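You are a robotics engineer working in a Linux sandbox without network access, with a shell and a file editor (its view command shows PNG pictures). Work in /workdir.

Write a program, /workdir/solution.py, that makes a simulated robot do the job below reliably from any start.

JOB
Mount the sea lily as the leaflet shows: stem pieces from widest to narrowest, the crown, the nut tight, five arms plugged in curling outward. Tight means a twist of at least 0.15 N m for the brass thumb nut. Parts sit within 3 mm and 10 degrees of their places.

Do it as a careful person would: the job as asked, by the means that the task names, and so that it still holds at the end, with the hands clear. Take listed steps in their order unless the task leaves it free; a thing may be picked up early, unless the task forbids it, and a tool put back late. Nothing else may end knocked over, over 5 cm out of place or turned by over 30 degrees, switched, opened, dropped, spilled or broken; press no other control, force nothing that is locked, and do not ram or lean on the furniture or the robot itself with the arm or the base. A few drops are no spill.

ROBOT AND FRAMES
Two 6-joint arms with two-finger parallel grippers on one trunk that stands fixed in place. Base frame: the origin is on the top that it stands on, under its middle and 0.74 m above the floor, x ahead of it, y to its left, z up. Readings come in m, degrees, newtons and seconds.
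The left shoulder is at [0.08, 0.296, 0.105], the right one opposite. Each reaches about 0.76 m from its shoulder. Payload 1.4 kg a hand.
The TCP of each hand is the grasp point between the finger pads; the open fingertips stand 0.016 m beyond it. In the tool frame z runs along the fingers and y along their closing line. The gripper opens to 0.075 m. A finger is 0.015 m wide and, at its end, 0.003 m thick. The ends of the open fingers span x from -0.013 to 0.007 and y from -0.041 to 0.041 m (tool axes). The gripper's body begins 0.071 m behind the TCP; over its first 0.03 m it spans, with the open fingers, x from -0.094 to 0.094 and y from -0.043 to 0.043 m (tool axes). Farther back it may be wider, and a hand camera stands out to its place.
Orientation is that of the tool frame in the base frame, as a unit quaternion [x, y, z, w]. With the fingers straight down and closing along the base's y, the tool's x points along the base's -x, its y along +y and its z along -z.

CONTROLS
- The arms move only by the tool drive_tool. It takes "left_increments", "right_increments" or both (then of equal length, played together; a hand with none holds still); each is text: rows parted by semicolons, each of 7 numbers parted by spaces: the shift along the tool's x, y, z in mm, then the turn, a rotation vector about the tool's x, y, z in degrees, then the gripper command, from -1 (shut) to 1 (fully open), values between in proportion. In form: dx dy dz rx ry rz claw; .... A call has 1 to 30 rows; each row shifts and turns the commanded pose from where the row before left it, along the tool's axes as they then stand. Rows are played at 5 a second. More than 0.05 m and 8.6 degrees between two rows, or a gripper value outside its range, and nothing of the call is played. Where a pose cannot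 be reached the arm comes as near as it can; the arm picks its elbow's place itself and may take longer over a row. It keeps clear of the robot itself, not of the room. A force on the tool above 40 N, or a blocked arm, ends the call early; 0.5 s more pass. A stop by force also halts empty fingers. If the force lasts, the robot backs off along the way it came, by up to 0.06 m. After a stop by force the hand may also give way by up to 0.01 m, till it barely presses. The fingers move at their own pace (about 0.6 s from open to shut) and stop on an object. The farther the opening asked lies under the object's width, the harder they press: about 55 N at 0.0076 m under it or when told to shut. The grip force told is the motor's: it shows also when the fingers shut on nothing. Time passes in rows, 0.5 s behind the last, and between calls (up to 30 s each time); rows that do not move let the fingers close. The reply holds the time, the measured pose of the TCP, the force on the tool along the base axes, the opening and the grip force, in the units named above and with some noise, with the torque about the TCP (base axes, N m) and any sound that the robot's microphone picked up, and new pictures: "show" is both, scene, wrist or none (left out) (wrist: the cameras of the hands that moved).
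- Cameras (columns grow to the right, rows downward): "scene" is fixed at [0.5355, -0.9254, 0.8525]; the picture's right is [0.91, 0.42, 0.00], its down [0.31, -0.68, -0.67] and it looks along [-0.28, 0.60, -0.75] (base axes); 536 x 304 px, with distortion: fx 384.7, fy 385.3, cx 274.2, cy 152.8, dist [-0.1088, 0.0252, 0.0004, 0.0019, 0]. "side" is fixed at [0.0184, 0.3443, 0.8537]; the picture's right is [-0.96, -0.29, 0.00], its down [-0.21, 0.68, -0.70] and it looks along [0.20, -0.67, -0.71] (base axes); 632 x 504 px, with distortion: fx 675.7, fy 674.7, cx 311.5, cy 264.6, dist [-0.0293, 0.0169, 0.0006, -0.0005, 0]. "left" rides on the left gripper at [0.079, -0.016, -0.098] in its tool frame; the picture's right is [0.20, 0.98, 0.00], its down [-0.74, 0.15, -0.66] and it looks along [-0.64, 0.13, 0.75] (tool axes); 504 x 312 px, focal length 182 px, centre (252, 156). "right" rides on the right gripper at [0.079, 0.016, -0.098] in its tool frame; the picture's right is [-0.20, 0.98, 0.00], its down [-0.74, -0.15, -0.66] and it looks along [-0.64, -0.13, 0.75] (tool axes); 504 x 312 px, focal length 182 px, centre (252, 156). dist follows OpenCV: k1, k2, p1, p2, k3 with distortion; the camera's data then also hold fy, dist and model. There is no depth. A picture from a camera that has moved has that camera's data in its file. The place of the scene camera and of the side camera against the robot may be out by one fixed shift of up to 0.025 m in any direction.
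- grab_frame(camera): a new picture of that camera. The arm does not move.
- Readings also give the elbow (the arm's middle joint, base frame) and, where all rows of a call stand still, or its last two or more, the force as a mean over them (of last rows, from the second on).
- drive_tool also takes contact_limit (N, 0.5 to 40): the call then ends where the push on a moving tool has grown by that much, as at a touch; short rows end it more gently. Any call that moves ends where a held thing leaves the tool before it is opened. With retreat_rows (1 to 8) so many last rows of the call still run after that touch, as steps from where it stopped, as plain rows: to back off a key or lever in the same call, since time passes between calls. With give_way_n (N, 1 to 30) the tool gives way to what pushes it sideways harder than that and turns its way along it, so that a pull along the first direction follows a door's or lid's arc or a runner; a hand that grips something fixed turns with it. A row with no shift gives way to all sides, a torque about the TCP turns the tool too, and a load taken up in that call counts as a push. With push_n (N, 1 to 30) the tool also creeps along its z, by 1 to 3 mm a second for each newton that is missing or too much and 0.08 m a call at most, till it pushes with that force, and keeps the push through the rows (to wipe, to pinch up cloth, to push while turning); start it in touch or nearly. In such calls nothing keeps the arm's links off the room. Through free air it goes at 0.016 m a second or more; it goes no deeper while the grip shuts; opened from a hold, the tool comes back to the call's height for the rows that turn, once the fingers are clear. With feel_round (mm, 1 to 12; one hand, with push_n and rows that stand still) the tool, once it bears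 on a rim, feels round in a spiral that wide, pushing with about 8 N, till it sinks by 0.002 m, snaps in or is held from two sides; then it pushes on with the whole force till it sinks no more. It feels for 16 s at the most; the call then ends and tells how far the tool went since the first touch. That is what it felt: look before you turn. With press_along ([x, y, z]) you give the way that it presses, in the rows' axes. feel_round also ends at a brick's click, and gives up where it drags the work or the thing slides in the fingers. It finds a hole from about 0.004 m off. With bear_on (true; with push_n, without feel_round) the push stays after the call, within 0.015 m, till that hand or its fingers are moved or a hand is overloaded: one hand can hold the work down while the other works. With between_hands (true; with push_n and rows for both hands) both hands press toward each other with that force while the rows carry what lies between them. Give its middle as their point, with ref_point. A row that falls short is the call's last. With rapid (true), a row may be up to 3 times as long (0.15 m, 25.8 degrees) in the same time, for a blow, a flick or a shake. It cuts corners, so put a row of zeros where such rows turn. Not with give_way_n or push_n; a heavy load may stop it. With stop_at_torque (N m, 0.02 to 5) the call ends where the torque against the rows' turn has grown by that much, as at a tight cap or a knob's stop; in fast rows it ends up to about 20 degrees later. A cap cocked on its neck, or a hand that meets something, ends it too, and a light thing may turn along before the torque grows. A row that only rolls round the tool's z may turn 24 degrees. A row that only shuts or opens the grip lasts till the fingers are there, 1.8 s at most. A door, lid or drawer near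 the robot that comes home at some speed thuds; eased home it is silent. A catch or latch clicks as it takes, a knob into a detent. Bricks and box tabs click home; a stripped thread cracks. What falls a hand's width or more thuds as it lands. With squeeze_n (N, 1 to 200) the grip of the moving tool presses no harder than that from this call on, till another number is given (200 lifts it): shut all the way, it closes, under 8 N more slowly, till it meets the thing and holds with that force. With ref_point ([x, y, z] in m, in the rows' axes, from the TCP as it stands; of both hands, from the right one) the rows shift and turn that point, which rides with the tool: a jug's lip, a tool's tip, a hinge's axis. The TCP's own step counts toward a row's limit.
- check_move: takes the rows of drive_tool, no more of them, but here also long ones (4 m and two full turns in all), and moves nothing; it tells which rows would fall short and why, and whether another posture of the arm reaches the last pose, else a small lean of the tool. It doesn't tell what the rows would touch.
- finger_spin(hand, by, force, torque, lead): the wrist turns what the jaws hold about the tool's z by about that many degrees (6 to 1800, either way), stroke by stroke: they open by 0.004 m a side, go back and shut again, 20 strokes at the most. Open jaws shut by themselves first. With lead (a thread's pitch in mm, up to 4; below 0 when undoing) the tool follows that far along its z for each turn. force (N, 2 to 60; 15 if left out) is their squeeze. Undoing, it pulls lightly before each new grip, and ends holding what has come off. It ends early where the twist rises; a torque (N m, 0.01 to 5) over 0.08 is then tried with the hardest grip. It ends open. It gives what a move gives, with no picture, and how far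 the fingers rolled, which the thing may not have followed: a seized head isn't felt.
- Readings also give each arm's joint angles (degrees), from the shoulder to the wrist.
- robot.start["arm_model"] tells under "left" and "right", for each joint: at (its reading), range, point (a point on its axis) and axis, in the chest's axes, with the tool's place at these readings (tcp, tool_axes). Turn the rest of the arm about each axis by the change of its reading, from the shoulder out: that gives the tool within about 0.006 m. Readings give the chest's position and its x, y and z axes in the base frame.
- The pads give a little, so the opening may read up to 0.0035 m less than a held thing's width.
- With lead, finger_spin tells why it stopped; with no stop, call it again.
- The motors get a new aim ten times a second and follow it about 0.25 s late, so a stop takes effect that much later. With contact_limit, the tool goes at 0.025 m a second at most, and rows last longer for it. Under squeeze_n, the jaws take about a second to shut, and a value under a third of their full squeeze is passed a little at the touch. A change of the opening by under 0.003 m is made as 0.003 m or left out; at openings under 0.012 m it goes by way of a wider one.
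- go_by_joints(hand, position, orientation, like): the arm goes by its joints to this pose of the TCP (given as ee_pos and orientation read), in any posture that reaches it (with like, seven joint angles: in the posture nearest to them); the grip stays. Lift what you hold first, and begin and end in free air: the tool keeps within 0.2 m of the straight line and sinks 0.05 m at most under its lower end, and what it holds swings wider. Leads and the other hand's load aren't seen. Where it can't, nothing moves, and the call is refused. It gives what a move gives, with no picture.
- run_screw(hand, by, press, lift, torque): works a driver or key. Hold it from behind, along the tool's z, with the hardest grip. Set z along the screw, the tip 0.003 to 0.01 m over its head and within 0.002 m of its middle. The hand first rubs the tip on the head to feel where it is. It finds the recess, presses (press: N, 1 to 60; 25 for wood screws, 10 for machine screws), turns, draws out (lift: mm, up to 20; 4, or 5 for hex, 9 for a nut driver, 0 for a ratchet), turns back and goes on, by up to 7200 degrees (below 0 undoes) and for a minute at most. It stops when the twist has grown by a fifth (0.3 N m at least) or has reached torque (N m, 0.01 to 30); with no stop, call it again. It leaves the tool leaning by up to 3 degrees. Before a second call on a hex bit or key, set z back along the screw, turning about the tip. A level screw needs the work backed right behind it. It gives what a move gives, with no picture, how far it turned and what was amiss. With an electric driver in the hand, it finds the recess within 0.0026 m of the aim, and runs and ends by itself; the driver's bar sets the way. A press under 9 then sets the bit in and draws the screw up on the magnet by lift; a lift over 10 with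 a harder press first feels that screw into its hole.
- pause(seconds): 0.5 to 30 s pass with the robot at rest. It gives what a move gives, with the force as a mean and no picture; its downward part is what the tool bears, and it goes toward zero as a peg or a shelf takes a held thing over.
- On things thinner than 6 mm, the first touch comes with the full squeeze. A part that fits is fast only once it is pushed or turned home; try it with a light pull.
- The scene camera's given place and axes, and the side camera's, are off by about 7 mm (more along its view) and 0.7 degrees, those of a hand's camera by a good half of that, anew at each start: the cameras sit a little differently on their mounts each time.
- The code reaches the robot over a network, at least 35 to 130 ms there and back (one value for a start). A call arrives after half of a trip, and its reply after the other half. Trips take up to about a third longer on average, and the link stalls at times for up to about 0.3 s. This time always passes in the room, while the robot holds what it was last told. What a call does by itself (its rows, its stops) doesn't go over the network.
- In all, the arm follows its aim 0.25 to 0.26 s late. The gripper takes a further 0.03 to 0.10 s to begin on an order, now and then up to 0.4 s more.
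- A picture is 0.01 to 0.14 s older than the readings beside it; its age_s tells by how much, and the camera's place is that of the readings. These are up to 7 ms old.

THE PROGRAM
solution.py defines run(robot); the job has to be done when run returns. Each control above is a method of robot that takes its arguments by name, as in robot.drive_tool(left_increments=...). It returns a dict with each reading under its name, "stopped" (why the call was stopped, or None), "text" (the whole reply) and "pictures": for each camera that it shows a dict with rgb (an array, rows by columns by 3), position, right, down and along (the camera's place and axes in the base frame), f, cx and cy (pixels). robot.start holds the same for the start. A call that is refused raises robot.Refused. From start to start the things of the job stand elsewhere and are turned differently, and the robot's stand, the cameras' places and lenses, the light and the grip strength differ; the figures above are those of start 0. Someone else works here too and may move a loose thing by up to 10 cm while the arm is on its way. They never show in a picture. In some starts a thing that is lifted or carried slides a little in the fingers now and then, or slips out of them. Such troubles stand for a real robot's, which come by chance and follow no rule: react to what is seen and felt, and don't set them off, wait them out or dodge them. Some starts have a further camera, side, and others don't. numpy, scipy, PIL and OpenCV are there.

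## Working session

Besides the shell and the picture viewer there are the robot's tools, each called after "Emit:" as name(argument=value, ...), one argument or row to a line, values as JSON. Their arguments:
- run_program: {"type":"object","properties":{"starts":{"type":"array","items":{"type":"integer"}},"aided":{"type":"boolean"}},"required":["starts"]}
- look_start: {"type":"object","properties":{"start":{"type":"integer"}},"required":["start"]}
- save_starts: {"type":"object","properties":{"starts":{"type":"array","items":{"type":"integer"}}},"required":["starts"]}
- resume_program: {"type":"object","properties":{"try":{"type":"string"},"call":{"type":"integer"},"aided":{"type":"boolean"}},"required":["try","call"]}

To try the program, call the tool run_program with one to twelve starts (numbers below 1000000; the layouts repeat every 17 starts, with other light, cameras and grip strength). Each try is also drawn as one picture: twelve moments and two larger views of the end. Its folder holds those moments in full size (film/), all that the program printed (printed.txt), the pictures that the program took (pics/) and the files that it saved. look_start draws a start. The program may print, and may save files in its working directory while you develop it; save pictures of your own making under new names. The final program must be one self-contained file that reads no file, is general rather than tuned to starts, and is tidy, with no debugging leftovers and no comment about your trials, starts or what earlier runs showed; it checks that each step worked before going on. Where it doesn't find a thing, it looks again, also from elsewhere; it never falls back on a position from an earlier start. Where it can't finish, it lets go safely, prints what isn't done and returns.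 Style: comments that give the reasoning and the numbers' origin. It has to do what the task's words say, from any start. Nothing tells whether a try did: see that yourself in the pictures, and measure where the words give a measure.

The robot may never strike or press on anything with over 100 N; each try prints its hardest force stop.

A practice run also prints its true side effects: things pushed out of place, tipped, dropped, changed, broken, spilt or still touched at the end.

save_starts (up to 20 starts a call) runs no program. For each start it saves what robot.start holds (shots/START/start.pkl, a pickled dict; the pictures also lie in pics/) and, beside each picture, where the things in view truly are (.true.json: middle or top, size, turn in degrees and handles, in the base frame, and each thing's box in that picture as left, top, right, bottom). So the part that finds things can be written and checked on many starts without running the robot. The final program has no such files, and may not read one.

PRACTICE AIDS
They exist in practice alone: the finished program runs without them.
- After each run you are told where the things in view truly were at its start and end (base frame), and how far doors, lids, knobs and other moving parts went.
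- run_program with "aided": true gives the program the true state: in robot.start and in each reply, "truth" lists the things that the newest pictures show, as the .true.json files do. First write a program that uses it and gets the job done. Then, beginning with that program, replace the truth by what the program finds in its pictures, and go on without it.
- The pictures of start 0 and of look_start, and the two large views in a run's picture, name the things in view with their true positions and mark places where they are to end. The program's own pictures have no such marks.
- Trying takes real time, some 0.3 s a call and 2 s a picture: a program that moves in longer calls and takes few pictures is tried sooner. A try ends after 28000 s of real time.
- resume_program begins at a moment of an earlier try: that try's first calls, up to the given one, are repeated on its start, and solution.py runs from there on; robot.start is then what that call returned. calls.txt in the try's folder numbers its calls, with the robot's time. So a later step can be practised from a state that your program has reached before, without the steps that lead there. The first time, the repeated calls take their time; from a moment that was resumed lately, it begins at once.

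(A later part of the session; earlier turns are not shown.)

View /workdir/pics/v.png

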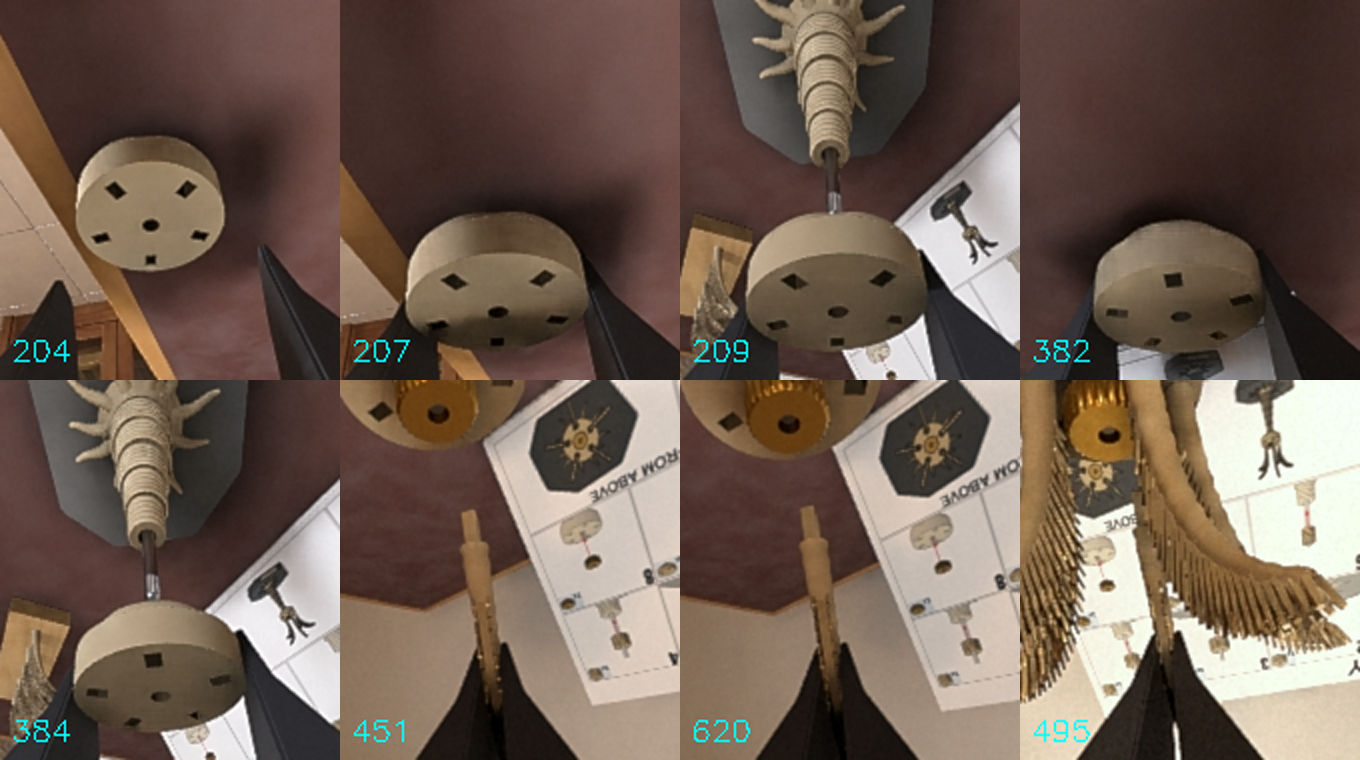

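```bash
cd /workdir && ls src dev && wc src/*.py && cat src/a_core.py src/e_hand.py
```

```text
dev:
V0.pkl
V3.pkl
V5.pkl
V9.pkl
ba.py
drop.py
e1.py
e2.py
e3.py
e4.py
e5.py
e6.py
ed.py
edge.py
g0.pkl
g1.pkl
g10.pkl
g12.pkl
g14.pkl
g16.pkl
g2.pkl
g4.pkl
g5.pkl
g6.pkl
g7.pkl
g9.pkl
g_nut_old.py
h_arms_old.py
harness.py
kin.py
lay.py
lib0.py
lib1.py
loca.pkl
locb.pkl
mk.sh
mkdrop.sh
mont.py
o1
o2
off.py
pics.py
plugs.pkl
plugs.py
rep.py
routes.pkl
seq.py
shapes.pkl
sol032.py
src_old1
src_old2
t1.py
t2.py
t3.py
t4.py
t5.py
t6.py
t7.py
taps.py
u1.py
u2.py
u3.py
u4.py
u5.py
u6.py
u7.py
u8.py
u9.py
v1.py
v2.py
v3.py
v4.py
v5.py
v6.py
v7.py
v8.py
w1.py
w2.py
w3.py
w4.py
w5.py
w6.py
w7.py
w8.py
w9.py
x1.py
x10.py
x11.py
x12.py
x13.py
x14.py
x15.py
x16.py
x17.py
x2.py
x3.py
x4.py
x5.py
x6.py
x7.py
x8.py
x9.py
y1.py
y10.py
y11.py
y2.py
y3.py
y4.py
y5.py
y6.py
y7.py
y8.py
y9.py

src:
a_core.py
b_view.py
c_find.py
d_shapes.py
d_t_parts.py
d_u_fallen.py
e_hand.py
f_job.py
g_parts.py
h_stack.py
i_arms.py
   219   1027   8611 src/a_core.py
   200   1251   9783 src/b_view.py
   189   1350   9846 src/c_find.py
   131    980   7137 src/d_shapes.py
   101    699   4456 src/d_t_parts.py
    96    764   5729 src/d_u_fallen.py
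   342   2302  17563 src/e_hand.py
   234   1608  12541 src/f_job.py
   206   1368  11289 src/g_parts.py
   167   1092   8895 src/h_stack.py
   486   2854  25186 src/i_arms.py
  2371  15295 121036 total
from collections import namedtuple
from contextlib import suppress
from functools import lru_cache
from itertools import chain, islice, product

import cv2
import numpy as np
from scipy.linalg import block_diag
from scipy.ndimage import gaussian_filter1d, maximum_filter1d
from scipy.spatial.transform import Rotation

UP = np.array([0.0, 0.0, 1.0])
EYE = np.eye(3)


class Trouble(Exception):
    """A step could not be done or did not work."""


# ---------------------------------------------------------------- geometry

def rot(vector):
    return cv2.Rodrigues(np.asarray(vector, float))[0]


def rotvec(matrix):
    return Rotation.from_matrix(matrix).as_rotvec()


def frame(position, axes=EYE):
    pose = np.eye(4)
    pose[:3, :3], pose[:3, 3] = axes, position
    return pose


def place(pose, points):
    """Points given in a frame, seen from outside it."""
    return np.asarray(points) @ pose[:3, :3].T + pose[:3, 3]


def inverse(pose):
    return frame(-pose[:3, :3].T @ pose[:3, 3], pose[:3, :3].T)


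def shifted(pose, by):
    return frame(pose[:3, 3] + by, pose[:3, :3])


def gap(a, b):
    """Shift and turn (base axes) that take pose a to pose b."""
    return np.r_[b[:3, 3] - a[:3, 3], rotvec(b[:3, :3] @ a[:3, :3].T)]


def stepped(pose, by):
    return frame(pose[:3, 3] + by[:3], rot(by[3:]) @ pose[:3, :3])


def heading(degrees):
    a = np.radians(degrees)
    return np.stack([np.cos(a), np.sin(a), np.zeros_like(a)], -1)


def bearing(vector):
    return np.degrees(np.arctan2(vector[1], vector[0]))


def wrap(degrees, period=360):
    return (degrees + period / 2) % period - period / 2


def yawed(degrees):
    return rot(UP * np.radians(degrees))


def facing(yaw, lean):
    """Tool axes with a level closing line: the hand camera looks toward yaw, and the
    fingers lean that way from straight down."""
    return yawed(yaw) @ np.diag([-1.0, 1.0, -1.0]) @ rot([0, -np.radians(lean), 0])


def lean_of(pose):
    """The lean with which facing() gives these tool axes."""
    return np.degrees(np.arctan2(-pose[2, 0], -pose[2, 2]))


def backed(pose, by=0.04):
    """Where the hand is before it slides its fingers round a thing."""
    return shifted(pose, -by * pose[:3, 2])


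def norm(vector):
    return np.linalg.norm(vector, axis=-1)


# ---------------------------------------------------------------- the arm

class Kinematics:
    """The right arm as the motors see it. Angles are in radians."""
    JOINTS = [0, 1, 3, 4, 5, 6]  # the third reading is a joint that this arm lacks

    def __init__(self, start):
        model, chest = start['arm_model']['right'], np.array(start['chest position'])
        self.zero = np.radians(model['at'])[self.JOINTS]
        self.limits = np.radians(model['range'])[self.JOINTS]
        self.points = np.array(model['point'])[self.JOINTS] + chest
        axes = np.array(model['axis'])[self.JOINTS]
        self.axes = axes / norm(axes)[:, None]
        self.tool = frame(model['tcp'] + chest, Rotation.from_matrix(np.array(model['tool_axes']).T).as_matrix())
        self.foot = self.points[0] * [1, 1, 0]

    def chain(self, q):
        """The tool's pose, and each joint's axis and point."""
        turn, shift, axes, points = EYE, np.zeros(3), np.zeros((6, 3)), np.zeros((6, 3))
        for k in range(6):
            axes[k], points[k] = turn @ self.axes[k], turn @ self.points[k] + shift
            turn = turn @ rot(self.axes[k] * (q[k] - self.zero[k]))
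            shift = points[k] - turn @ self.points[k]
        return frame(shift, turn) @ self.tool, axes, points

    def jacobian(self, q):
        pose, axes, points = self.chain(q)
        return pose, np.vstack([np.cross(axes, pose[:3, 3] - points).T, axes.T])

    def solve(self, pose, near=None):
        """Joint angles for a pose, elbow up, or None. The limits are not looked at."""
        if near is None:
            turn = bearing(pose[:3, 3] - self.foot)
            near = np.radians([turn, 15, 80, 60, 90, wrap(turn - bearing(pose[:3, 1]) + 90)])
        q = np.array(near, float)
        for _ in range(40):
            now, jac = self.jacobian(q)
            error = gap(now, pose)
            if np.abs(error).max() < 1e-5:
                return q
            step = jac.T @ np.linalg.solve(jac @ jac.T + 1e-5 * np.eye(6), error)
            q += step * min(1, 0.45 / np.abs(step).max())
        return None

    def room(self, q):
        """Degrees left to the nearest joint limit."""
        if q is None:
            return -99
        return np.degrees(np.minimum(q - self.limits[:, 0], self.limits[:, 1] - q).min())


class Model:
    """Where the hand and its camera truly are, given the motors' readings.

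    The stand leans, each joint has a false zero, sags under its load and has play, and the
    camera sits a little off its drawn place. All of it is new at each start and is found by
    calibrate(). The figures are the typical value and the spread of each kind of error.
    """
    ZERO, SAG, SLACK, PLAY, STAND, MOUNT = (slice(0, 6), slice(6, 12), slice(12, 18), slice(18, 24),
                                            slice(24, 30), slice(30, 36))
    DEG = np.pi / 180
    TYPICAL = np.r_[np.zeros(6),
                    np.array([0, 0.04, 0.15, 0.35, 1.0, 0.5]) * DEG,
                    np.zeros(6),
                    np.array([-0.12, -0.01, -0.02, 0, -0.05, -0.01]) * DEG,
                    -0.008, 0, 0, 0, -0.85 * DEG, 0,
                    np.zeros(6)]
    SPREAD = np.r_[np.array([0.001, 0.5, 0.4, 2.5, 2.5, 3.5]) * DEG,
                   np.array([0.001, 0.1, 0.15, 0.4, 1.0, 1.0]) * DEG,
                   np.array([0.001, 0.1, 0.001, 0.3, 0.5, 0.5]) * DEG,
                   np.array([0.04, 0.02, 0.02, 0.02, 0.04, 0.04]) * DEG,
                   1e-5, 1e-5, 0.003, 0.2 * DEG, 0.3 * DEG, 0.001 * DEG,
                   0.005, 0.003, 0.005, [0.25 * DEG] * 3]
    MASSES = np.array([1.4, 1.0, 0.45, 0.4, 0.6])  # kg, upper arm to hand; only their ratios matter

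    def __init__(self, start):
        self.arm = Kinematics(start)
        self.drawn_mount = inverse(self.arm.tool) @ camera_pose(start['pictures']['right'])
        self.x, self.gains = self.TYPICAL.copy(), np.ones(3, np.float32)

    def joints(self, reply):
        """Joint angles, finer than their readings: the tool's and the camera's poses tell more digits."""
        q = np.radians(reply['right_joint angles'])[Kinematics.JOINTS]
        pose, jac = self.arm.jacobian(q)
        told = frame(reply['right_ee_pos'], Rotation.from_quat(reply['right_orientation']).as_matrix())
        rows = [(np.eye(6), np.zeros(6), [6e-4] * 6), (jac, gap(pose, told), [1e-4] * 3 + [8e-4] * 3)]
        if 'right' in reply.get('pictures', {}):
            told = camera_pose(reply['pictures']['right']) @ inverse(self.drawn_mount)
            rows.append((jac, gap(pose, told), [1e-4] * 3 + [1e-4] * 3))
        a = np.vstack([j / np.array(s)[:, None] for j, _, s in rows])
        return q + np.linalg.lstsq(a, np.concatenate([e / s for _, e, s in rows]), rcond=None)[0]

    def errors(self, q, side, x):
        """True minus read joint angles; side tells which way each joint last turned."""
        pose, axes, at = self.arm.chain(q)
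        middles = np.array([(at[1] + at[2]) / 2, (at[2] + at[3]) / 2, (at[3] + at[4]) / 2,
                            at[5], at[5] + 0.02 * pose[:3, 2]])
        levers = np.cross(UP, axes)
        carried = np.arange(1, 6)[None] >= np.arange(6)[:, None]
        torque = -9.81 * (carried * self.MASSES * np.einsum('jmk,jk->jm', middles - at[:, None], levers)).sum(1)
        return x[self.ZERO] + x[self.SAG] * torque + x[self.SLACK] * np.tanh(torque / 0.1) + x[self.PLAY] * side

    def stand(self, x):
        at = self.arm.points[0]
        return stepped(frame(at), x[self.STAND]) @ frame(-at)

    def tool(self, q, side=0, x=None):
        x = self.x if x is None else x
        return self.stand(x) @ self.arm.chain(q + self.errors(q, side, x))[0]

    def mount(self, x=None):
        return stepped(self.drawn_mount, (self.x if x is None else x)[self.MOUNT])

    def readings_for(self, pose, side=0, near=None):
        """The joint readings at which the tool truly has this pose, or None."""
        true = self.arm.solve(inverse(self.stand(self.x)) @ pose, near)
        if true is None:
            return None
        return true - self.errors(true - self.errors(true, side, self.x), side, self.x)


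def camera_pose(picture):
    axes = np.array([picture['right'], picture['down'], picture['along']]).T
    return frame(picture['position'], Rotation.from_matrix(axes).as_matrix())


# ---------------------------------------------------------------- moving

NO_LOAD = np.zeros((0, 4))
LINK_RADII = [0.036] * 9 + [0.04] + [0.047] * 3 + [0.036]  # from the wrist to the elbow, and a motor


def block(middle, top, radius=0.0, half=(0, 0), yaw=0.0, foot=-1.0):
    """An upright obstacle: a box with half sides `half`, grown by `radius`."""
    return np.array([[middle[0], middle[1], yaw, *half, radius, foot, top]])


@lru_cache(None)
def hand_balls(opening):
    """The gripper as balls (x, y, z, radius) in the tool frame."""
    balls = [(0.079, 0.015, -0.098, 0.024), (0.04, 0.01, -0.115, 0.018)]  # the camera and its stalk
    for z in (0.012, 0.006, 0, -0.008, -0.018, -0.03, -0.046, -0.066):
        # Each finger is a wedge that thickens and widens toward a slide as long as the gripper's body.
        radius = np.interp(-z, [-0.013, 0.008, 0.017, 0.052], [0.0016, 0.0033, 0.005, 0.0155])
        front, back = 0.006 - radius, (0.85 * z - 0.019 if z > -0.05 else -0.096) + radius
        for x in np.linspace(front, min(front, back), 2 + int(abs(front - back) / (1.6 * radius))):
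            balls += [(x, side * (opening / 2 + radius), z, radius) for side in (1, -1)]
    balls += [(x, y, -0.086, 0.018) for x in np.linspace(-0.08, -0.006, 5) for y in np.linspace(-0.03, 0.03, 4)]
    return np.array(balls)


def clearance(balls, blocks):
    """The least distance from any ball to any block or to the table."""
    dx, dy = balls[:, None, 0] - blocks[:, 0], balls[:, None, 1] - blocks[:, 1]
    cos, sin = np.cos(blocks[:, 2]), np.sin(blocks[:, 2])
    level = np.hypot(np.maximum(np.abs(dx * cos + dy * sin) - blocks[:, 3], 0),
                     np.maximum(np.abs(dy * cos - dx * sin) - blocks[:, 4], 0)) - blocks[:, 5]
    upright = np.maximum(balls[:, None, 2] - blocks[:, 7], blocks[:, 6] - balls[:, None, 2])
    apart = np.hypot(np.maximum(level, 0), np.maximum(upright, 0)) + np.minimum(np.maximum(level, upright), 0)
    return (np.minimum(apart.min(1), balls[:, 2]) - balls[:, 3]).min()


class Hand:
    """The right hand, driven in true coordinates."""

    def __init__(self, robot):
        self.robot, self.model = robot, Model(robot.start)
        self.arm = self.model.arm
        self.q, self.side = self.model.joints(robot.start), np.zeros(6)
        self.opening = robot.start['right_width']  # the opening last asked for
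        self.load = NO_LOAD  # what it holds, as balls in the tool frame
        self.note(robot.start)

    def note(self, reply):
        q = self.model.joints(reply)
        self.side = self.side_at(q)
        self.q, self.reply, self.width = q, reply, reply['right_width']
        self.force = np.array(reply.get('right_mean force', reply['right_ft_force']))
        self.halted = bool(reply.get('stopped')) or 'out of reach' in reply['text']
        self.view = View(self.model, reply, self.side) if 'right' in reply.get('pictures', {}) else None

    def side_at(self, q):
        return np.clip(self.side + (q - self.q) / np.radians(0.12), -1, 1)

    @property
    def pose(self):
        return self.model.tool(self.q, self.side)

    def joints_for(self, pose, near=None, room=1.5):
        """Readings for a true pose that keep `room` degrees off the joints' limits, or None."""
        q = self.model.readings_for(pose, 0, near)
        return q if self.arm.room(q) >= room else None

    def rows(self, poses, first=None):
        """Rows that lead through poses as the motors read them.

        They start from the reading, not from the last command, so whatever the arm trails by
        is carried along and made up for.
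        """
        last, rows = self.arm.chain(self.q if first is None else first)[0], []
        for pose in poses:
            step = inverse(last) @ pose
            rows.append([*step[:3, 3] * 1000, *np.degrees(rotvec(step[:3, :3]))])
            last = pose
        return rows

    def call(self, control, rows, **options):
        claw = np.clip(self.opening / 0.0375 - 1, -1, 1)
        text = ';'.join(' '.join(f'{value:.4f}' for value in [*row, claw]) for row in rows)
        try:
            return getattr(self.robot, control)(right_increments=text, **options)
        except self.robot.Refused as refusal:
            raise Trouble(f'the robot refused a move ({refusal})') from refusal

    def play(self, rows, look=False, **options):
        """Plays rows; False if they were cut short."""
        rows = list(rows) + [[0] * 6] * (2 if look else 0)  # a picture lags, so the hand rests first
        for first in range(0, len(rows), 30):
            if look and first + 30 >= len(rows):
                options['show'] = 'wrist'
            self.note(self.call('drive_tool', rows[first:first + 30], **options))
            if len(self.load) and self.width < 0.5 * self.held_width:
                self.load = NO_LOAD
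                raise Trouble('a part slipped out of the fingers')
            if self.halted:
                return False
        return True

    def line(self, pose, step=0.02, onward=False, shake=0.0, **options):
        """Goes straight to a true pose.

        onward: the rows start at the last aim instead, as they have to when the hand was held back.
        shake: degrees by which the joints swing on the way, which takes the sticking out of them.
        """
        q = self.model.readings_for(pose, self.side, self.q)
        if q is None:
            raise Trouble('a pose is out of reach')
        first = self.aim if onward else self.q
        q = self.model.readings_for(pose, self.side_at(q), q)
        start = self.arm.chain(first)[0]
        way = gap(start, self.arm.chain(q)[0])
        count = int(max(norm(way[:3]) / step, np.degrees(norm(way[3:])) / 6)) + 1
        poses = [stepped(start, way * k / count) for k in range(1, count + 1)]
        if shake:
            poses += poses[-1:] * 5
            swing = self.arm.jacobian(q)[1] @ np.radians([0.5, 1, -1, 1, 0.8, 0.8]) * shake
            fade = np.minimum(1, np.arange(len(poses))[::-1] / 4)
            poses = [stepped(p, swing * f * (-1) ** k) for k, (p, f) in enumerate(zip(poses[::-1], fade[::-1]))][::-1]
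        self.aim = q
        return self.play(self.rows(poses, first), **options)

    def withdraw(self, pose):
        """After a strain the wrist's command may lie past its limit. That ends the call but resets the command."""
        if not self.line(pose, 0.008) and not self.reply['stopped']:
            self.line(pose, 0.008)

    def settle(self, pose, within=0.0008, tries=4):
        """Friction leaves the arm a millimetre or two off; a few nudges take that out.

        False if the hand stays far off: something is in its way, and more nudges would only press harder.
        """
        before = np.zeros(3)
        for _ in range(tries):
            off = gap(self.pose, pose)
            blocked = norm(before) > 0.003 and norm(off[:3] - before) < 0.3 * norm(before)
            if blocked or norm(off[:3]) < within and np.degrees(norm(off[3:])) < 1:
                break
            before = off[:3]
            self.line(stepped(pose, -0.25 * off), shake=1.0)
        return norm(gap(self.pose, pose)[:3]) < 0.004

    def touch(self, point, start, depth):
        """Lowers a held point (tool frame) from `start` until it is held up. Returns its height there."""
        axes = self.pose[:3, :3]
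        self.settle(frame(start - axes @ point, axes), 0.001, 2)
        self.aim = self.q
        for down in np.arange(0.004, depth + 0.003, 0.004):
            self.line(frame(start - down * UP - axes @ point, axes), 0.002, onward=True, shake=1.0)
            z = place(self.pose, point)[2]
            if z > start[2] - down + 0.0025:
                self.line(frame([*start[:2], z + 0.003] - axes @ point, axes), onward=True)
                return z
        raise Trouble('felt nothing where the part is to go')

    def feed(self, point, mouth, depth, taps=50):
        """Lowers a held point (tool frame) by `depth` into the hole at `mouth`. False if it finds no way in.

        Neither hole nor hand is known to better than a millimetre. So wherever the point is held up,
        the hole is taken to be less likely there, and the point is tried again at the likeliest place.
        """
        axes, bias, end = self.pose[:3, :3], np.zeros(2), mouth[2] - depth

        def go(xy, height, shake=1.0):
            self.line(frame(np.r_[xy + bias, height] - axes @ point, axes), 0.002, onward=True, shake=shake)
            return place(self.pose, point)

        round_it = level_grid([0, 0], 0.006, 0.0002, 0)[..., :2].reshape(-1, 2)
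        at_first = (1 + (norm(round_it) / 0.0012) ** 2) ** -2
        self.aim, odds, middle, spot, z = self.q, at_first, mouth[:2], mouth[:2], place(self.pose, point)[2]
        rims, stuck, deepest = [mouth[2] - 0.001], 0, mouth[2]
        for _ in range(taps):
            aim = max(z - 0.006, end - 0.002) - 0.0015 * stuck
            at = go(spot, aim)
            say('   tap', stuck, (spot - mouth[:2]) * 1000, 'aim %.1f' % ((aim - mouth[2]) * 1000), (at - mouth) * 1000, self.force)
            if at[2] < end + 0.0005:
                return True
            sunk = np.median(rims[-7:]) - at[2]
            if sunk > 0.0015 and stuck < (6 if sunk > 0.004 else 2):
                # It is in, or on the lip. A close fit jams easily, so it is pressed harder before it is lifted.
                stuck, spot, z = stuck + 1, at[:2], at[2]
                if z < deepest - 0.001:
                    stuck, odds, middle, deepest = 0, at_first, spot, z
                continue
            bias += 0.3 * (spot - at[:2])
            if at[2] < aim + 0.002 or sunk < -0.012:
                z = aim
            else:
                rims += [at[2]] * (not stuck)
                odds = odds * (1 - 0.8 * np.exp(-(norm(middle + round_it - at[:2]) / 0.0009) ** 2))
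                odds = odds * (1 - 0.3 * np.exp(-(norm(middle + round_it - spot) / 0.0009) ** 2))
                if sunk > 0.0005 and len(rims) > 4:  # on the chamfer, so the hole is near
                    odds = odds * (1 + 10 * np.exp(-(norm(middle + round_it - at[:2]) / 0.0013) ** 2))
                go(spot, at[2] + 0.001, 0)
                spot, z, stuck = middle + round_it[odds.argmax()], at[2] + 0.002, 0
                go(spot, z + 0.001)
        go(spot, z, 0)
        return False

    def press(self, point, bottom):
        """Goes on after feed() and presses the point on `bottom` with a few newtons. Returns how low it got."""
        aim = self.model.tool(self.aim, self.side)
        level = shifted(aim, -place(aim, point)[2] * UP)
        self.line(shifted(level, (bottom - 0.006) * UP), 0.002, onward=True, shake=0.6)
        z = place(self.pose, point)[2]
        say('in', (z - bottom) * 1000, self.force)
        self.line(shifted(level, (z - 0.001) * UP), onward=True)
        return z

    def draw_up(self):
        """Lifts the load clear. False if a light pull shows that it has jammed, and would take the whole lily along."""
        start = self.pose
        self.line(shifted(start, 0.012 * UP), 0.003, shake=1.0)
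        free = self.pose[2, 3] > start[2, 3] + 0.007
        self.line(shifted(start, 0.03 * free * UP), 0.006, onward=True, shake=0.5)
        return free

    def look(self):
        self.play([], look=True)
        return self.view

    def grip(self, opening, **options):
        self.opening = opening
        self.play([[0] * 6] * 3, **options)

    def hold(self, load):
        self.load, self.held_width = load, self.width

    def release(self, opening, **options):
        self.load = NO_LOAD
        self.grip(opening, **options)

    def balls(self, q, opening=None, load=None):
        """Hand, load, wrist and forearm as balls in the room."""
        pose, axes, at = self.arm.chain(q + self.model.errors(q, 0, self.model.x))
        opening = max(self.opening, self.width) if opening is None else opening
        local = np.vstack([hand_balls(round(opening, 3)), self.load if load is None else load])
        knuckle = place(pose, [-0.044, 0, -0.125])
        links = [np.linspace(a, b, n) for a, b, n in ((knuckle, at[4], 3), (at[4], at[3], 3), (at[3], at[2], 7))]
        motor = at[4] - 0.028 * axes[4]  # that of the fifth joint stands out of the wrist
        middles = place(self.model.stand(self.model.x), np.vstack([place(pose, local[:, :3]), *links, motor]))
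        return np.c_[middles, np.r_[local[:, 3], LINK_RADII]]

    def between(self, a, b, step):
        """Joint angles from a to b, so close that the hand moves by about `step` between them."""
        tools = [self.arm.chain(q)[0] for q in np.linspace(a, b, 9)]
        ways = np.array([gap(p, n) for p, n in zip(tools, tools[1:])])
        count = int(8 * max(norm(ways[:, :3]).max(), 0.25 * norm(ways[:, 3:]).max()) / step) + 1
        return np.linspace(a, b, count + 1)[1:]

    def stops(self, ends):
        """Places that a way between these joint angles might pass: the likely ones, then random ones without end."""
        poses = [self.model.tool(q) for q in ends]
        likely = [shifted(pose, UP * up - pose[:3, 2] * back + pose[:3, 1] * aside) for up, back, aside in (
            (0.04, 0, 0), (0, 0.06, 0), (0.09, 0, 0), (0.14, 0, 0), (0.02, 0.12, 0), (0.07, 0, 0.07), (0.07, 0, -0.07))
                  for pose in poses]
        likely += [frame(self.arm.foot + out * heading(turn) + z * UP, facing(turn, lean))
                   for out, z, lean in ((0.26, 0.32, 42), (0.4, 0.25, 35), (0.17, 0.23, 25), (0.18, 0.13, 5), (0.4, 0.33, 52))
                   for turn in (bearing(pose[:3, 3] - self.arm.foot) for pose in poses)]
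        yield from (q for q in map(self.joints_for, likely) if q is not None)
        dice = np.random.default_rng(0)
        while True:
            q = ends[0] + dice.choice([0, 0, 0.5, 1, 1]) * (ends[1] - ends[0]) + dice.normal(0, dice.choice([0.06, 0.15, 0.3]), 6)
            if self.arm.room(q) > 2:
                yield q

    def route(self, goal, blocks, margin=0.015, tries=24):
        """Joint angles to pass on a way to the goal that keeps `margin` from the blocks, or None.

        From either end a tree of clear moves grows by one stop after the other, until the two meet.
        """
        ends = [self.q, goal]
        balls_at = [self.balls(q) for q in ends]
        tight = [room - 0.3 * abs(room) - 0.0005 for room in (clearance(balls, blocks) for balls in balls_at)]

        def roomy(q):
            """Near a tight start or goal, the room asked for grows with the distance from it."""
            balls = self.balls(q)
            return clearance(balls, blocks) > min(margin, *(t + 0.15 * norm(balls - b).mean() for t, b in zip(tight, balls_at)))

        def passes(a, b):
            path = self.between(a, b, 0.008)
            return all(map(roomy, chain(path[3::6], path)))

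        if passes(*ends):
            return ends
        trees = [[[q]] for q in ends]
        for q in filter(roomy, islice(self.stops(ends), tries)):
            ways = []
            for tree in trees:
                nearest = tree[:1] + sorted(tree[1:], key=lambda way: norm(way[-1] - q))[:3]
                tree += islice((way + [q] for way in nearest if passes(way[-1], q)), 1)
                ways += tree[-1:] * (tree[-1][-1] is q)
            if len(ways) == 2:
                way, short = ways[0] + ways[1][-2::-1], [self.q]
                while len(way) > 1:
                    way = way[next(k for k in range(len(way) - 1, 0, -1) if k == 1 or passes(way[0], way[k])):]
                    short.append(way[0])
                return short
        return None

    def paced(self, a, b, blocks):
        """Joint angles for the rows from a to b: slow at the ends and near obstacles, as a fast arm strays more."""
        path, last = self.between(a, b, 0.004), 0
        for k, q in enumerate(path, 1):
            stride = np.clip(min(clearance(self.balls(q), blocks) / 0.008, 1 + 0.7 * min(k, len(path) - k)), 2, 7)
            if k - last >= stride or k == len(path):
                last = k
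                yield q

    def travel(self, pose, blocks, look=False):
        """Goes to a pose through free air."""
        for _ in range(3):
            goal = self.joints_for(pose)
            ways = (self.route(goal, blocks, *effort) for effort in ((0.03, 40), (0.015, 400), (0.008, 400)))
            way = None if goal is None else next(filter(None, ways), None)
            if way is None:
                raise Trouble('found no clear way for the arm')
            path = [self.arm.chain(q)[0] for a, b in zip(way, way[1:]) for q in self.paced(a, b, blocks)]
            played = self.play(self.rows(path), look=look)
            held_up = played and norm(gap(self.pose, pose)[:3]) > 0.025
            if held_up:
                self.play(self.rows(path[::-1], goal))
            if held_up or self.reply['stopped']:
                raise Trouble('the arm met something on its way')
            if played:
                return self.view
        raise Trouble('the arm did not get to its goal')

    def allowed(self, poses):
        """Whether the robot would let the hand, opened as it is now, pass these poses without meeting itself."""
        joints = [self.q]
        for q in map(self.joints_for, poses):
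            if q is None:
                return False
            joints += list(self.between(joints[-1], q, 0.15))
        rows = self.rows(self.arm.chain(q)[0] for q in joints[1:])
        return 'fall short' not in self.call('check_move', rows)['text']
```

```bash
cd /workdir && cat src/g_parts.py src/h_stack.py
```

```text
    # ---- taking parts from the table

    def make_out(self, name, views, near, within):
        """(score, pose) of a part that lies about, whichever way up; see fit_fallen()."""
        known = self.blocks(but=['slab', name])
        return fit_fallen(name, [(view, ivory(view, known)) for view in views], self.floor_at, near, within)

    def inspect(self, name, near):
        """Looks closely from two sides for a part that is thought to lie in about this pose. False if it is not there."""
        point, views = waist(name, near)[0], []
        self.hand.opening = 0.075
        for twists in ((-30, -15, -45, 0), (30, 15, 45, 60)):
            views += filter(None, [self.look_at(point, (0.17, 0.2, 0.25, 0.3), twists, (28, 35, 42, 50))])
            if name in self.take_in(views):
                return True
        score, pose = self.make_out(name, views, frame(point), 0.05) if views else (0, near)
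        say('inspect', name, len(views), score, pose[:3, 3] * 1000, pose[2, :3])
        if score > 0.45:
            self.loose[name] = pose
        return score > 0.45

    def seek(self, name):
        """Looks round until the part shows upright. Else it has fallen, and the likeliest blots get a closer look."""
        self.hand.opening, views = 0.075, []
        for view in self.tour(self.last_seen):
            if name in self.take_in([view]):
                return
            views.append(view)
        guesses = [self.make_out(name, [view], frame(ahead_of(view.tool)), 0.18) for view in views]
        guesses = [(score, pose) for score, pose in guesses if -65 < self.turn_to(pose[:3, 3]) < 100]
        for _ in range(4):
            score, best = max(guesses, key=lambda guess: guess[0], default=(0, None))
            if score < 0.3:
                break
            if self.inspect(name, best):
                return
            guesses = [(score, pose) for score, pose in guesses if norm(waist(name, pose)[0] - waist(name, best)[0]) > 0.04]
        raise Trouble(f'the {name} is nowhere to be seen')

    def grasp_on(self, name, pose, yaw, lean, short=0.0):
        """A grasp across a loose part. The TCP stays `short` of its waist."""
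        axes = facing(yaw, lean)
        at = waist(name, pose)[0] - short * axes[:, 2]
        return frame([*at[:2], max(at[2], lowest(name, pose) + low_grip(axes, name))], axes)

    def hover_over(self, grasp):
        out = (grasp[:3, 3] - self.foot) * [1, 1, 0]
        return shifted(grasp, 0.04 * UP + out / norm(out) * np.clip(0.125 - norm(out), 0, 0.03))

    def fits(self, name, grasp, ask=True):
        """Whether a grasp is within reach and clear of other things and of the robot itself.

        Near its own pedestal only the robot can tell; it is asked about a place 4 mm nearer still.
        """
        hand, hover, opening = self.hand, self.hover_over(grasp), opening_for(name)
        if not self.clear([grasp, hover], opening, self.blocks(but=[name, 'foot'] + ['slab'] * bool(grasp[2, 3] > 0.038))):
            return False
        room, turn = self.off_foot(hand.joints_for(grasp)), self.turn_to(grasp[:3, 3])
        if room > 0.08 or room < 0.01 or not ask:
            return room > 0.08
        before = self.polar(0.22, turn, 0.12, np.clip(self.twist_of(grasp), -90, 90), 0)
        return hand.allowed([before] + [shifted(pose, -0.004 * heading(turn)) for pose in (hover, grasp)])

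    def lean_for_rod(self, name):
        """The least lean with which the wrist can hold the part over the rod."""
        over = self.rod + (ROD_TOP + PARTS[name].height + 0.016) * UP
        for lean in range(8, 41, 2):
            if self.hand.joints_for(frame(over, facing(self.turn_to(over), lean)), room=3) is not None:
                return lean
        raise Trouble('the rod is out of reach')

    def final_grasps(self, name, pose):
        """Grasps with which the part can be brought to its place."""
        if upright(name, pose):
            lean, turn = self.lean_for_rod(name), self.turn_to(pose[:3, 3])
            for more, twist in product((0, 8, 16), (0, -20, 20, -40, 40, -60, 60, -80, 80)):
                yield self.grasp_on(name, pose, turn + twist, lean + more)
        elif name == 'arm' and arches(pose):
            for lean in (47, 42, 52):
                yield pose @ stalk_grasp(np.eye(4), 0, lean)

    def grasps(self, name, pose, leans, short=0.0):
        yaws = self.turn_to(pose[:3, 3]) + np.array([-30, -45, 45, -15, -60, 60, 0, -75, 75, -90, 90, -105, 105, -9])
        if not stands(pose):
            yaws = bearing(waist(name, pose)[1]) + np.array([0, 180])
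        return [self.grasp_on(name, pose, yaw, lean, short) for lean in leans for yaw in yaws]

    def tipping_grasps(self, name, pose):
        """(grasp, lean to set down at) that stand a fallen part up, or put a crown that is upside down on its rim.

        Camera and gripper keep the hand between -40 and 48 degrees of lean on the table. A part that is
        set down up to 20 degrees short of upright falls the rest of the way.
        """
        if name == 'arm' or upright(name, pose):
            return
        leans = np.arange(-40, 49, 4)
        for grasp in self.grasps(name, pose, (-10, 20, -40, 48, -32, 40, -24)):
            rise = np.array([facing(0, lean)[2] @ grasp[:3, :3].T @ pose[:3, 2] for lean in leans])
            rise = rise if name == 'crown' else abs(rise)
            if rise.max() > (-0.1 if stands(pose) else 0.94):
                yield grasp, leans[rise.argmax()]

    def spot_for(self, name, held, lean, wanted=lambda pose: True):
        """A pose of the hand that sets the part down on a free spot of the table, or None."""
        here = self.loose[name][:3, 3] if name in self.loose else self.hand.pose[:3, 3]
        spots = [self.foot + out * heading(turn) for out in (0.19, 0.22, 0.25, 0.29) for turn in range(-20, 80, 10)]
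        others = self.blocks(but=[name]) + [0, 0, 0, 0, 0, 0, -1, 1]
        for spot, twist in product(sorted(spots, key=lambda s: norm(s - here)), (-40, 40, 0, -60, 60, -100, 100)):
            pose = frame([0, 0, 0], facing(self.turn_to(spot) + twist, lean) @ held[:3, :3])
            pose = shifted(pose, spot - waist(name, pose)[0])
            goal = pose @ inverse(held)
            rise = max(0.0005 - lowest(name, pose), low_grip(goal[:3, :3], name) - 0.001 * (name != 'arm') - goal[2, 3]) * UP
            pose, goal = shifted(pose, rise), shifted(goal, rise)
            if clearance(part_balls(name, pose) + [0, 0, 0.1, 0], others) > 0.025:
                if self.fits(name, goal, ask=False) and wanted(pose):
                    return goal
        return None

    def plan(self, name):
        """A grasp on a loose part and, unless that grasp will do, where to set the part down for a better one."""
        pose = self.loose[name]
        for grasp in self.final_grasps(name, pose):
            if self.fits(name, grasp):
                return grasp, None

        def handy(there):
            there = settled(name, there)
            ahead = chain(self.final_grasps(name, there), (grasp for grasp, _ in self.tipping_grasps(name, there)))
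            return any(self.fits(name, grasp, ask=False) for grasp in ahead)

        # Close to its own foot the arm gets in only by leaning back, and at last with the very fingertips.
        holds = ((0, (0, -10, 15, -20, 30, -30, -40, 42)), (0.014, (-15, -28, -38)), (0.019, (-34, -26)))
        shifting = ((grasp, lean) for short, leans in holds
                    for lean in leans for grasp in self.grasps(name, pose, [lean], short))
        for grasp, lean in chain(self.tipping_grasps(name, pose), shifting):
            if self.fits(name, grasp):
                goal = self.spot_for(name, pinched(name, inverse(grasp) @ pose), lean, handy)
                if goal is not None:
                    return grasp, goal
        raise Trouble(f'the {name} is out of reach')

    def pick(self, name, grasp):
        """Lifts a loose part. False if it is no longer there, or the fingers did not get it."""
        hand, before = self.hand, self.loose[name]
        self.last_seen = before[:3, 3]
        view = hand.travel(self.hover_over(grasp), self.blocks(), look=True)
        if name not in self.take_in([view]):
            score, self.loose[name] = self.make_out(name, [view], before, 0) if name in self.loose else (0, before)
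            say('not seen', name, score, gap(before, self.loose[name]) * 1000)
            if score < 0.45:
                del self.loose[name]
                return False
        if norm(gap(before, self.loose[name]) * [1, 1, 1, 0.02, 0.02, 0.02]) > 0.004:
            say('moved', name, (self.loose[name] - before)[:3, 3] * 1000)
            return False
        grasp = self.loose[name] @ inverse(before) @ grasp
        hand.line(shifted(grasp, 0.006 * UP), 0.008)
        there = hand.settle(grasp, 0.0012)
        hand.grip(0, look=True)
        say('grip', name, there, hand.width, hand.reply['right_grasp_force'], (inverse(hand.pose) @ self.loose[name])[:3, 3] * 1000)
        if abs(hand.width + 0.002 - 2 * (0.0038 if name == 'arm' else PARTS[name].radius)) > 0.003:
            hand.grip(opening_for(name))
            hand.line(self.hover_over(grasp))
            del self.loose[name]
            return False
        self.carry(name, self.loose.pop(name), grasp)
        hand.line(self.hover_over(grasp))
        return True

    def carry(self, name, pose, grasp):
        """Notes how the part lies in the hand. The fingers have drawn it to their middle."""
        self.carried, self.held = name, inverse(self.hand.pose) @ pose
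        self.held[1, 3] = (inverse(grasp) @ pose)[1, 3]
        self.held = pinched(name, self.held)
        self.hand.hold(part_balls(name, self.held))

    def put_down(self, goal):
        hand, name = self.hand, self.carried
        hand.travel(self.hover_over(goal), self.blocks())
        hand.line(shifted(goal, 0.008 * UP))
        hand.settle(goal, 0.0015)
        self.loose[name] = settled(name, hand.pose @ self.held)
        hand.release(opening_for(name))
        hand.line(self.hover_over(goal))
        self.last_seen = goal[:3, 3]

    def take(self, name, anew):
        """Gets a part into the hand so that it can be brought to its place. `anew`: what is known of it may be wrong."""
        if anew and name in self.loose:
            self.last_seen = self.loose.pop(name)[:3, 3]
        for _ in range(16):
            if name not in self.loose:
                self.seek(name)
            self.hand.grip(opening_for(name))
            pose, (grasp, goal) = self.loose[name], self.plan(name)
            say('plan', name, self.loose[name][:3, 3] * 1000, self.twist_of(grasp), lean_of(grasp), None if goal is None else np.r_[goal[:3, 3] * 1000, self.twist_of(goal), lean_of(goal)].round())
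            if name == 'arm' and goal is None and self.socket_for(inverse(grasp) @ pose) is None:
                self.turn_crown()
            elif self.pick(name, grasp):
                if goal is None:
                    return
                self.put_down(goal)
                if not upright(name, pose) and not self.inspect(name, self.loose[name]):
                    self.loose.pop(name, None)
        raise Trouble(f'could not take hold of the {name}')

    # ---- stem, crown and nut

    @property
    def bias(self):
        """By how much the hand had to miss the rod, as it was seen, to get the pieces on."""
        return np.sum(self.offsets, 0) / (len(self.offsets) + 0.5) + np.zeros(3)

    def wring(self, pose_at, start, end, step=5, **options):
        """Leads the hand through the poses pose_at(start ... end); False if it was stopped."""
        hand = self.hand
        joints = [hand.model.readings_for(pose_at(turn), hand.side, hand.q)
                  for turn in np.linspace(start, end, int(abs(end - start) / step) + 2)[1:]]
        if any(q is None for q in joints):
            raise Trouble('a pose is out of reach')
        return hand.play(hand.rows(hand.arm.chain(q)[0] for q in joints), **options)

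    def swing_round(self, middle, by, drift=(0, 0)):
        """Turns the hand about an upright axis, which meanwhile moves by `drift`."""
        start = shifted(self.hand.pose, -np.r_[middle[:2], 0])
        self.wring(lambda share: frame(np.r_[middle[:2] + share * np.array(drift), 0], yawed(share * by)) @ start,
                   0, 1, 3 / max(abs(by), 3))

    def bring_to_rod(self, name, again):
        """Takes a part over the rod. Returns its bore's lower end (tool frame) and the hand's axes."""
        hand = self.hand
        self.take(name, again)
        up = self.held[:3, 2] * np.sign((hand.pose @ self.held)[2, 2])
        point = self.held[:3, 3] - up * PARTS[name].height / 2
        for _ in range(3):
            axes, before = facing(self.turn_to(self.rod), lean_of(hand.pose)), self.base
            axes = rot(np.cross(axes @ up, UP)) @ axes
            # 14 mm over the rod leave room for a part that has slid down in the fingers.
            view = hand.travel(frame(self.rod + (ROD_TOP + 0.014) * UP - axes @ point, axes), self.blocks(), look=True)
            self.last_seen = self.rod
            base = self.locate(SLAB, before, [view])
            say('at rod', hand.width, (base - before) * 1000)
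            if norm(base[:2] - before[:2]) < 0.002 and hand.view is view:
                return point, axes
            self.base = base
            say('base moved', base - before)
        raise Trouble('the base does not stay in its place')

    def is_mounted(self, name, view):
        """Whether this part is the top of the stack."""
        top, view = self.stack_top + PARTS[name].height, view or self.hand.look()
        if name == 'crown':
            return fit_crown(view, self.rod + top * UP, None, range(5))[1] > 0.4
        say('stack', rim_share(view, self.rod + top * UP, PARTS[name].radius))
        return rim_share(view, self.rod + top * UP, PARTS[name].radius) > 0.48

    def mount(self, name, again):
        """Slides a stem piece or the crown on the rod."""
        hand = self.hand
        if again and self.is_mounted(name, self.look_at(self.rod + 0.13 * UP, (0.2, 0.24))):
            return self.mounted.append(name)
        point, axes = self.bring_to_rod(name, again)
        start = self.rod + self.bias + (ROD_TOP + 0.009) * UP
        hand.settle(frame(start - axes @ point, axes))
        # The rod's last 13 mm are a thinner thread, so there is a shoulder to get over as well as the tip.
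        if not (hand.feed(point, start - 0.009 * UP, 0.007)
                and hand.feed(point, np.r_[(place(hand.pose, point) + start)[:2] / 2, ROD_TOP - 0.0125], 0.006)):
            raise Trouble(f'the {name} does not go on the rod')
        self.offsets.append((place(hand.pose, point) - self.rod) * [1, 1, 0])
        # The hand follows the part down as far as the rod's tip leaves room under the gripper's body.
        seat = frame(self.rod + self.offsets[-1] + (self.stack_top + 0.001) * UP - axes @ point, axes)
        hand.line(shifted(seat, max(0, ROD_TOP - 0.066 - seat[2, 3]) * UP), step=0.008)
        hand.release(min(0.075, opening_for(name) + 0.01))
        hand.line(frame([*hand.pose[:2, 3], ROD_TOP + 0.025], hand.pose[:3, :3]))
        hand.line(frame(self.rod + (ROD_TOP + 0.025) * UP, axes), look=True)
        view = self.look_at(self.rod + CROWN_TOP * UP, (0.18, 0.21)) if name == 'crown' else hand.view
        if not self.is_mounted(name, view):
            raise Trouble(f'the {name} is not on the stack')
        self.mounted.append(name)

    def align_crown(self, again):
        """The leaflet has one arm over the slab's long side."""
        hand, top = self.hand, self.rod + CROWN_TOP * UP
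        pose = frame(top + self.bias - TOPS['crown'] / 2 * UP)
        grasp = self.grasp_on('crown', pose, self.turn_to(top), self.lean_for_rod('crown'))
        for _ in range(2):
            crown, share = fit_crown(self.look_at(top, (0.18, 0.21)) or hand.look(), top, None, range(5))
            by = wrap(np.degrees(self.base[2] - crown[2]) - 90, 72)
            say('align', share, by)
            if share < 0.6 or abs(by) < 5:
                return
            hand.travel(shifted(grasp, 0.04 * UP), self.blocks())
            hand.line(grasp, 0.008)
            hand.settle(grasp)
            hand.grip(0)
            self.swing_round(self.rod, by)
            hand.release(0.075)
            hand.line(shifted(hand.pose, 0.04 * UP))

    def feel_for_nut(self):
        """Takes hold of a nut that is already on the thread. Returns as set_nut_on(), or None if there is none."""
        hand, axes = self.hand, facing(self.turn_to(self.rod), self.lean_for_rod('nut'))
        point, hand.opening = -low_grip(axes, 'nut') * axes[2], 0.04
        grasp = frame(self.rod + self.bias + (ROD_TOP - 0.0055) * UP - axes @ point, axes)
        hand.travel(shifted(grasp, 0.022 * UP), self.blocks())
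        hand.line(grasp, 0.008)
        hand.settle(grasp)
        hand.grip(0)
        if abs(hand.width - 2 * PARTS['nut'].radius) < 0.003:
            return point, axes, 0
        hand.grip(0.04)
        hand.line(shifted(grasp, 0.022 * UP))
        return None

    def set_nut_on(self, again):
        """Returns the nut's underside (tool frame), the hand's axes, and how far the nut has slid down in the fingers."""
        hand = self.hand
        point, axes = self.bring_to_rod('nut', again)
        # Over the thread the nut sinks by only 4 mm, so a slide in the fingers has to be felt for first.
        tip = self.rod + self.bias + ROD_TOP * UP
        slid = hand.touch(point, tip + 0.01 * UP + 0.0065 * axes[:, 1], 0.014) - (ROD_TOP - 0.001)
        say('nut touch', slid * 1000)
        slid = slid if slid > 0.002 else 0
        hand.settle(frame(tip + (slid + 0.003) * UP - axes @ point, axes), 0.0005)
        if not hand.feed(point, tip + slid * UP, 0.0035):
            raise Trouble('the nut does not go on the rod')
        return point, axes, slid

    def screw_nut(self, again):
        """Runs the nut down in strokes about the rod, until the twist has grown by nearly twice the 0.15 N m asked for."""
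        hand, z = self.hand, ROD_TOP - 0.0045
        point, axes, slid = again and self.feel_for_nut() or self.set_nut_on(again)

        def at(turn):
            return frame(self.rod + (z + slid) * UP + yawed(turn) @ (self.bias / 2 - axes @ point) + self.bias / 2, yawed(turn) @ axes)

        def now():
            return wrap(bearing(hand.pose[:3, 1]) - bearing(axes[:, 1]))

        swing = next(s for s in range(55, 15, -5) if all(hand.joints_for(at(t), room=3) is not None for t in (s, -s)))
        idle, turned = [], 0
        for stroke in range(70):
            before = now()
            free = self.wring(at, before, -swing, stop_at_torque=0.2)
            turned += before - now()
            z = max(ROD_TOP - 0.0095, z - (before - now()) / 360 * 0.001)
            twist = hand.reply['right_wrist_torque'][2]
            say('stroke', stroke, '%.0f' % turned, hand.width, twist, hand.force)
            if free:
                idle.append(twist)
            else:
                hand.aim, goal = hand.q, now()
                while goal > -swing and twist - np.median(idle or [0]) < 0.28:
                    goal -= 4
                    hand.line(at(goal), onward=True)
                    twist = hand.reply['right_wrist_torque'][2]
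                    say('  more', '%.1f %.1f' % (goal, now()), twist)
                if twist - np.median(idle or [0]) >= 0.28:
                    break
            hand.release(0.034)
            slid = 0
            self.wring(at, now(), swing, step=8)
            hand.settle(at(swing), 0.0007, 2)
            hand.grip(0)
            if abs(hand.width - 2 * PARTS['nut'].radius) > 0.003:
                raise Trouble('the nut has come off the rod')
        else:
            raise Trouble('the nut does not get tight')
        say('nut tight', turned, twist - np.median(idle or [0]))
        hand.release(0.045)
        self.mounted.append('nut')
        hand.withdraw(shifted(hand.pose, 0.012 * UP - 0.03 * heading(self.turn_to(self.rod))))
```

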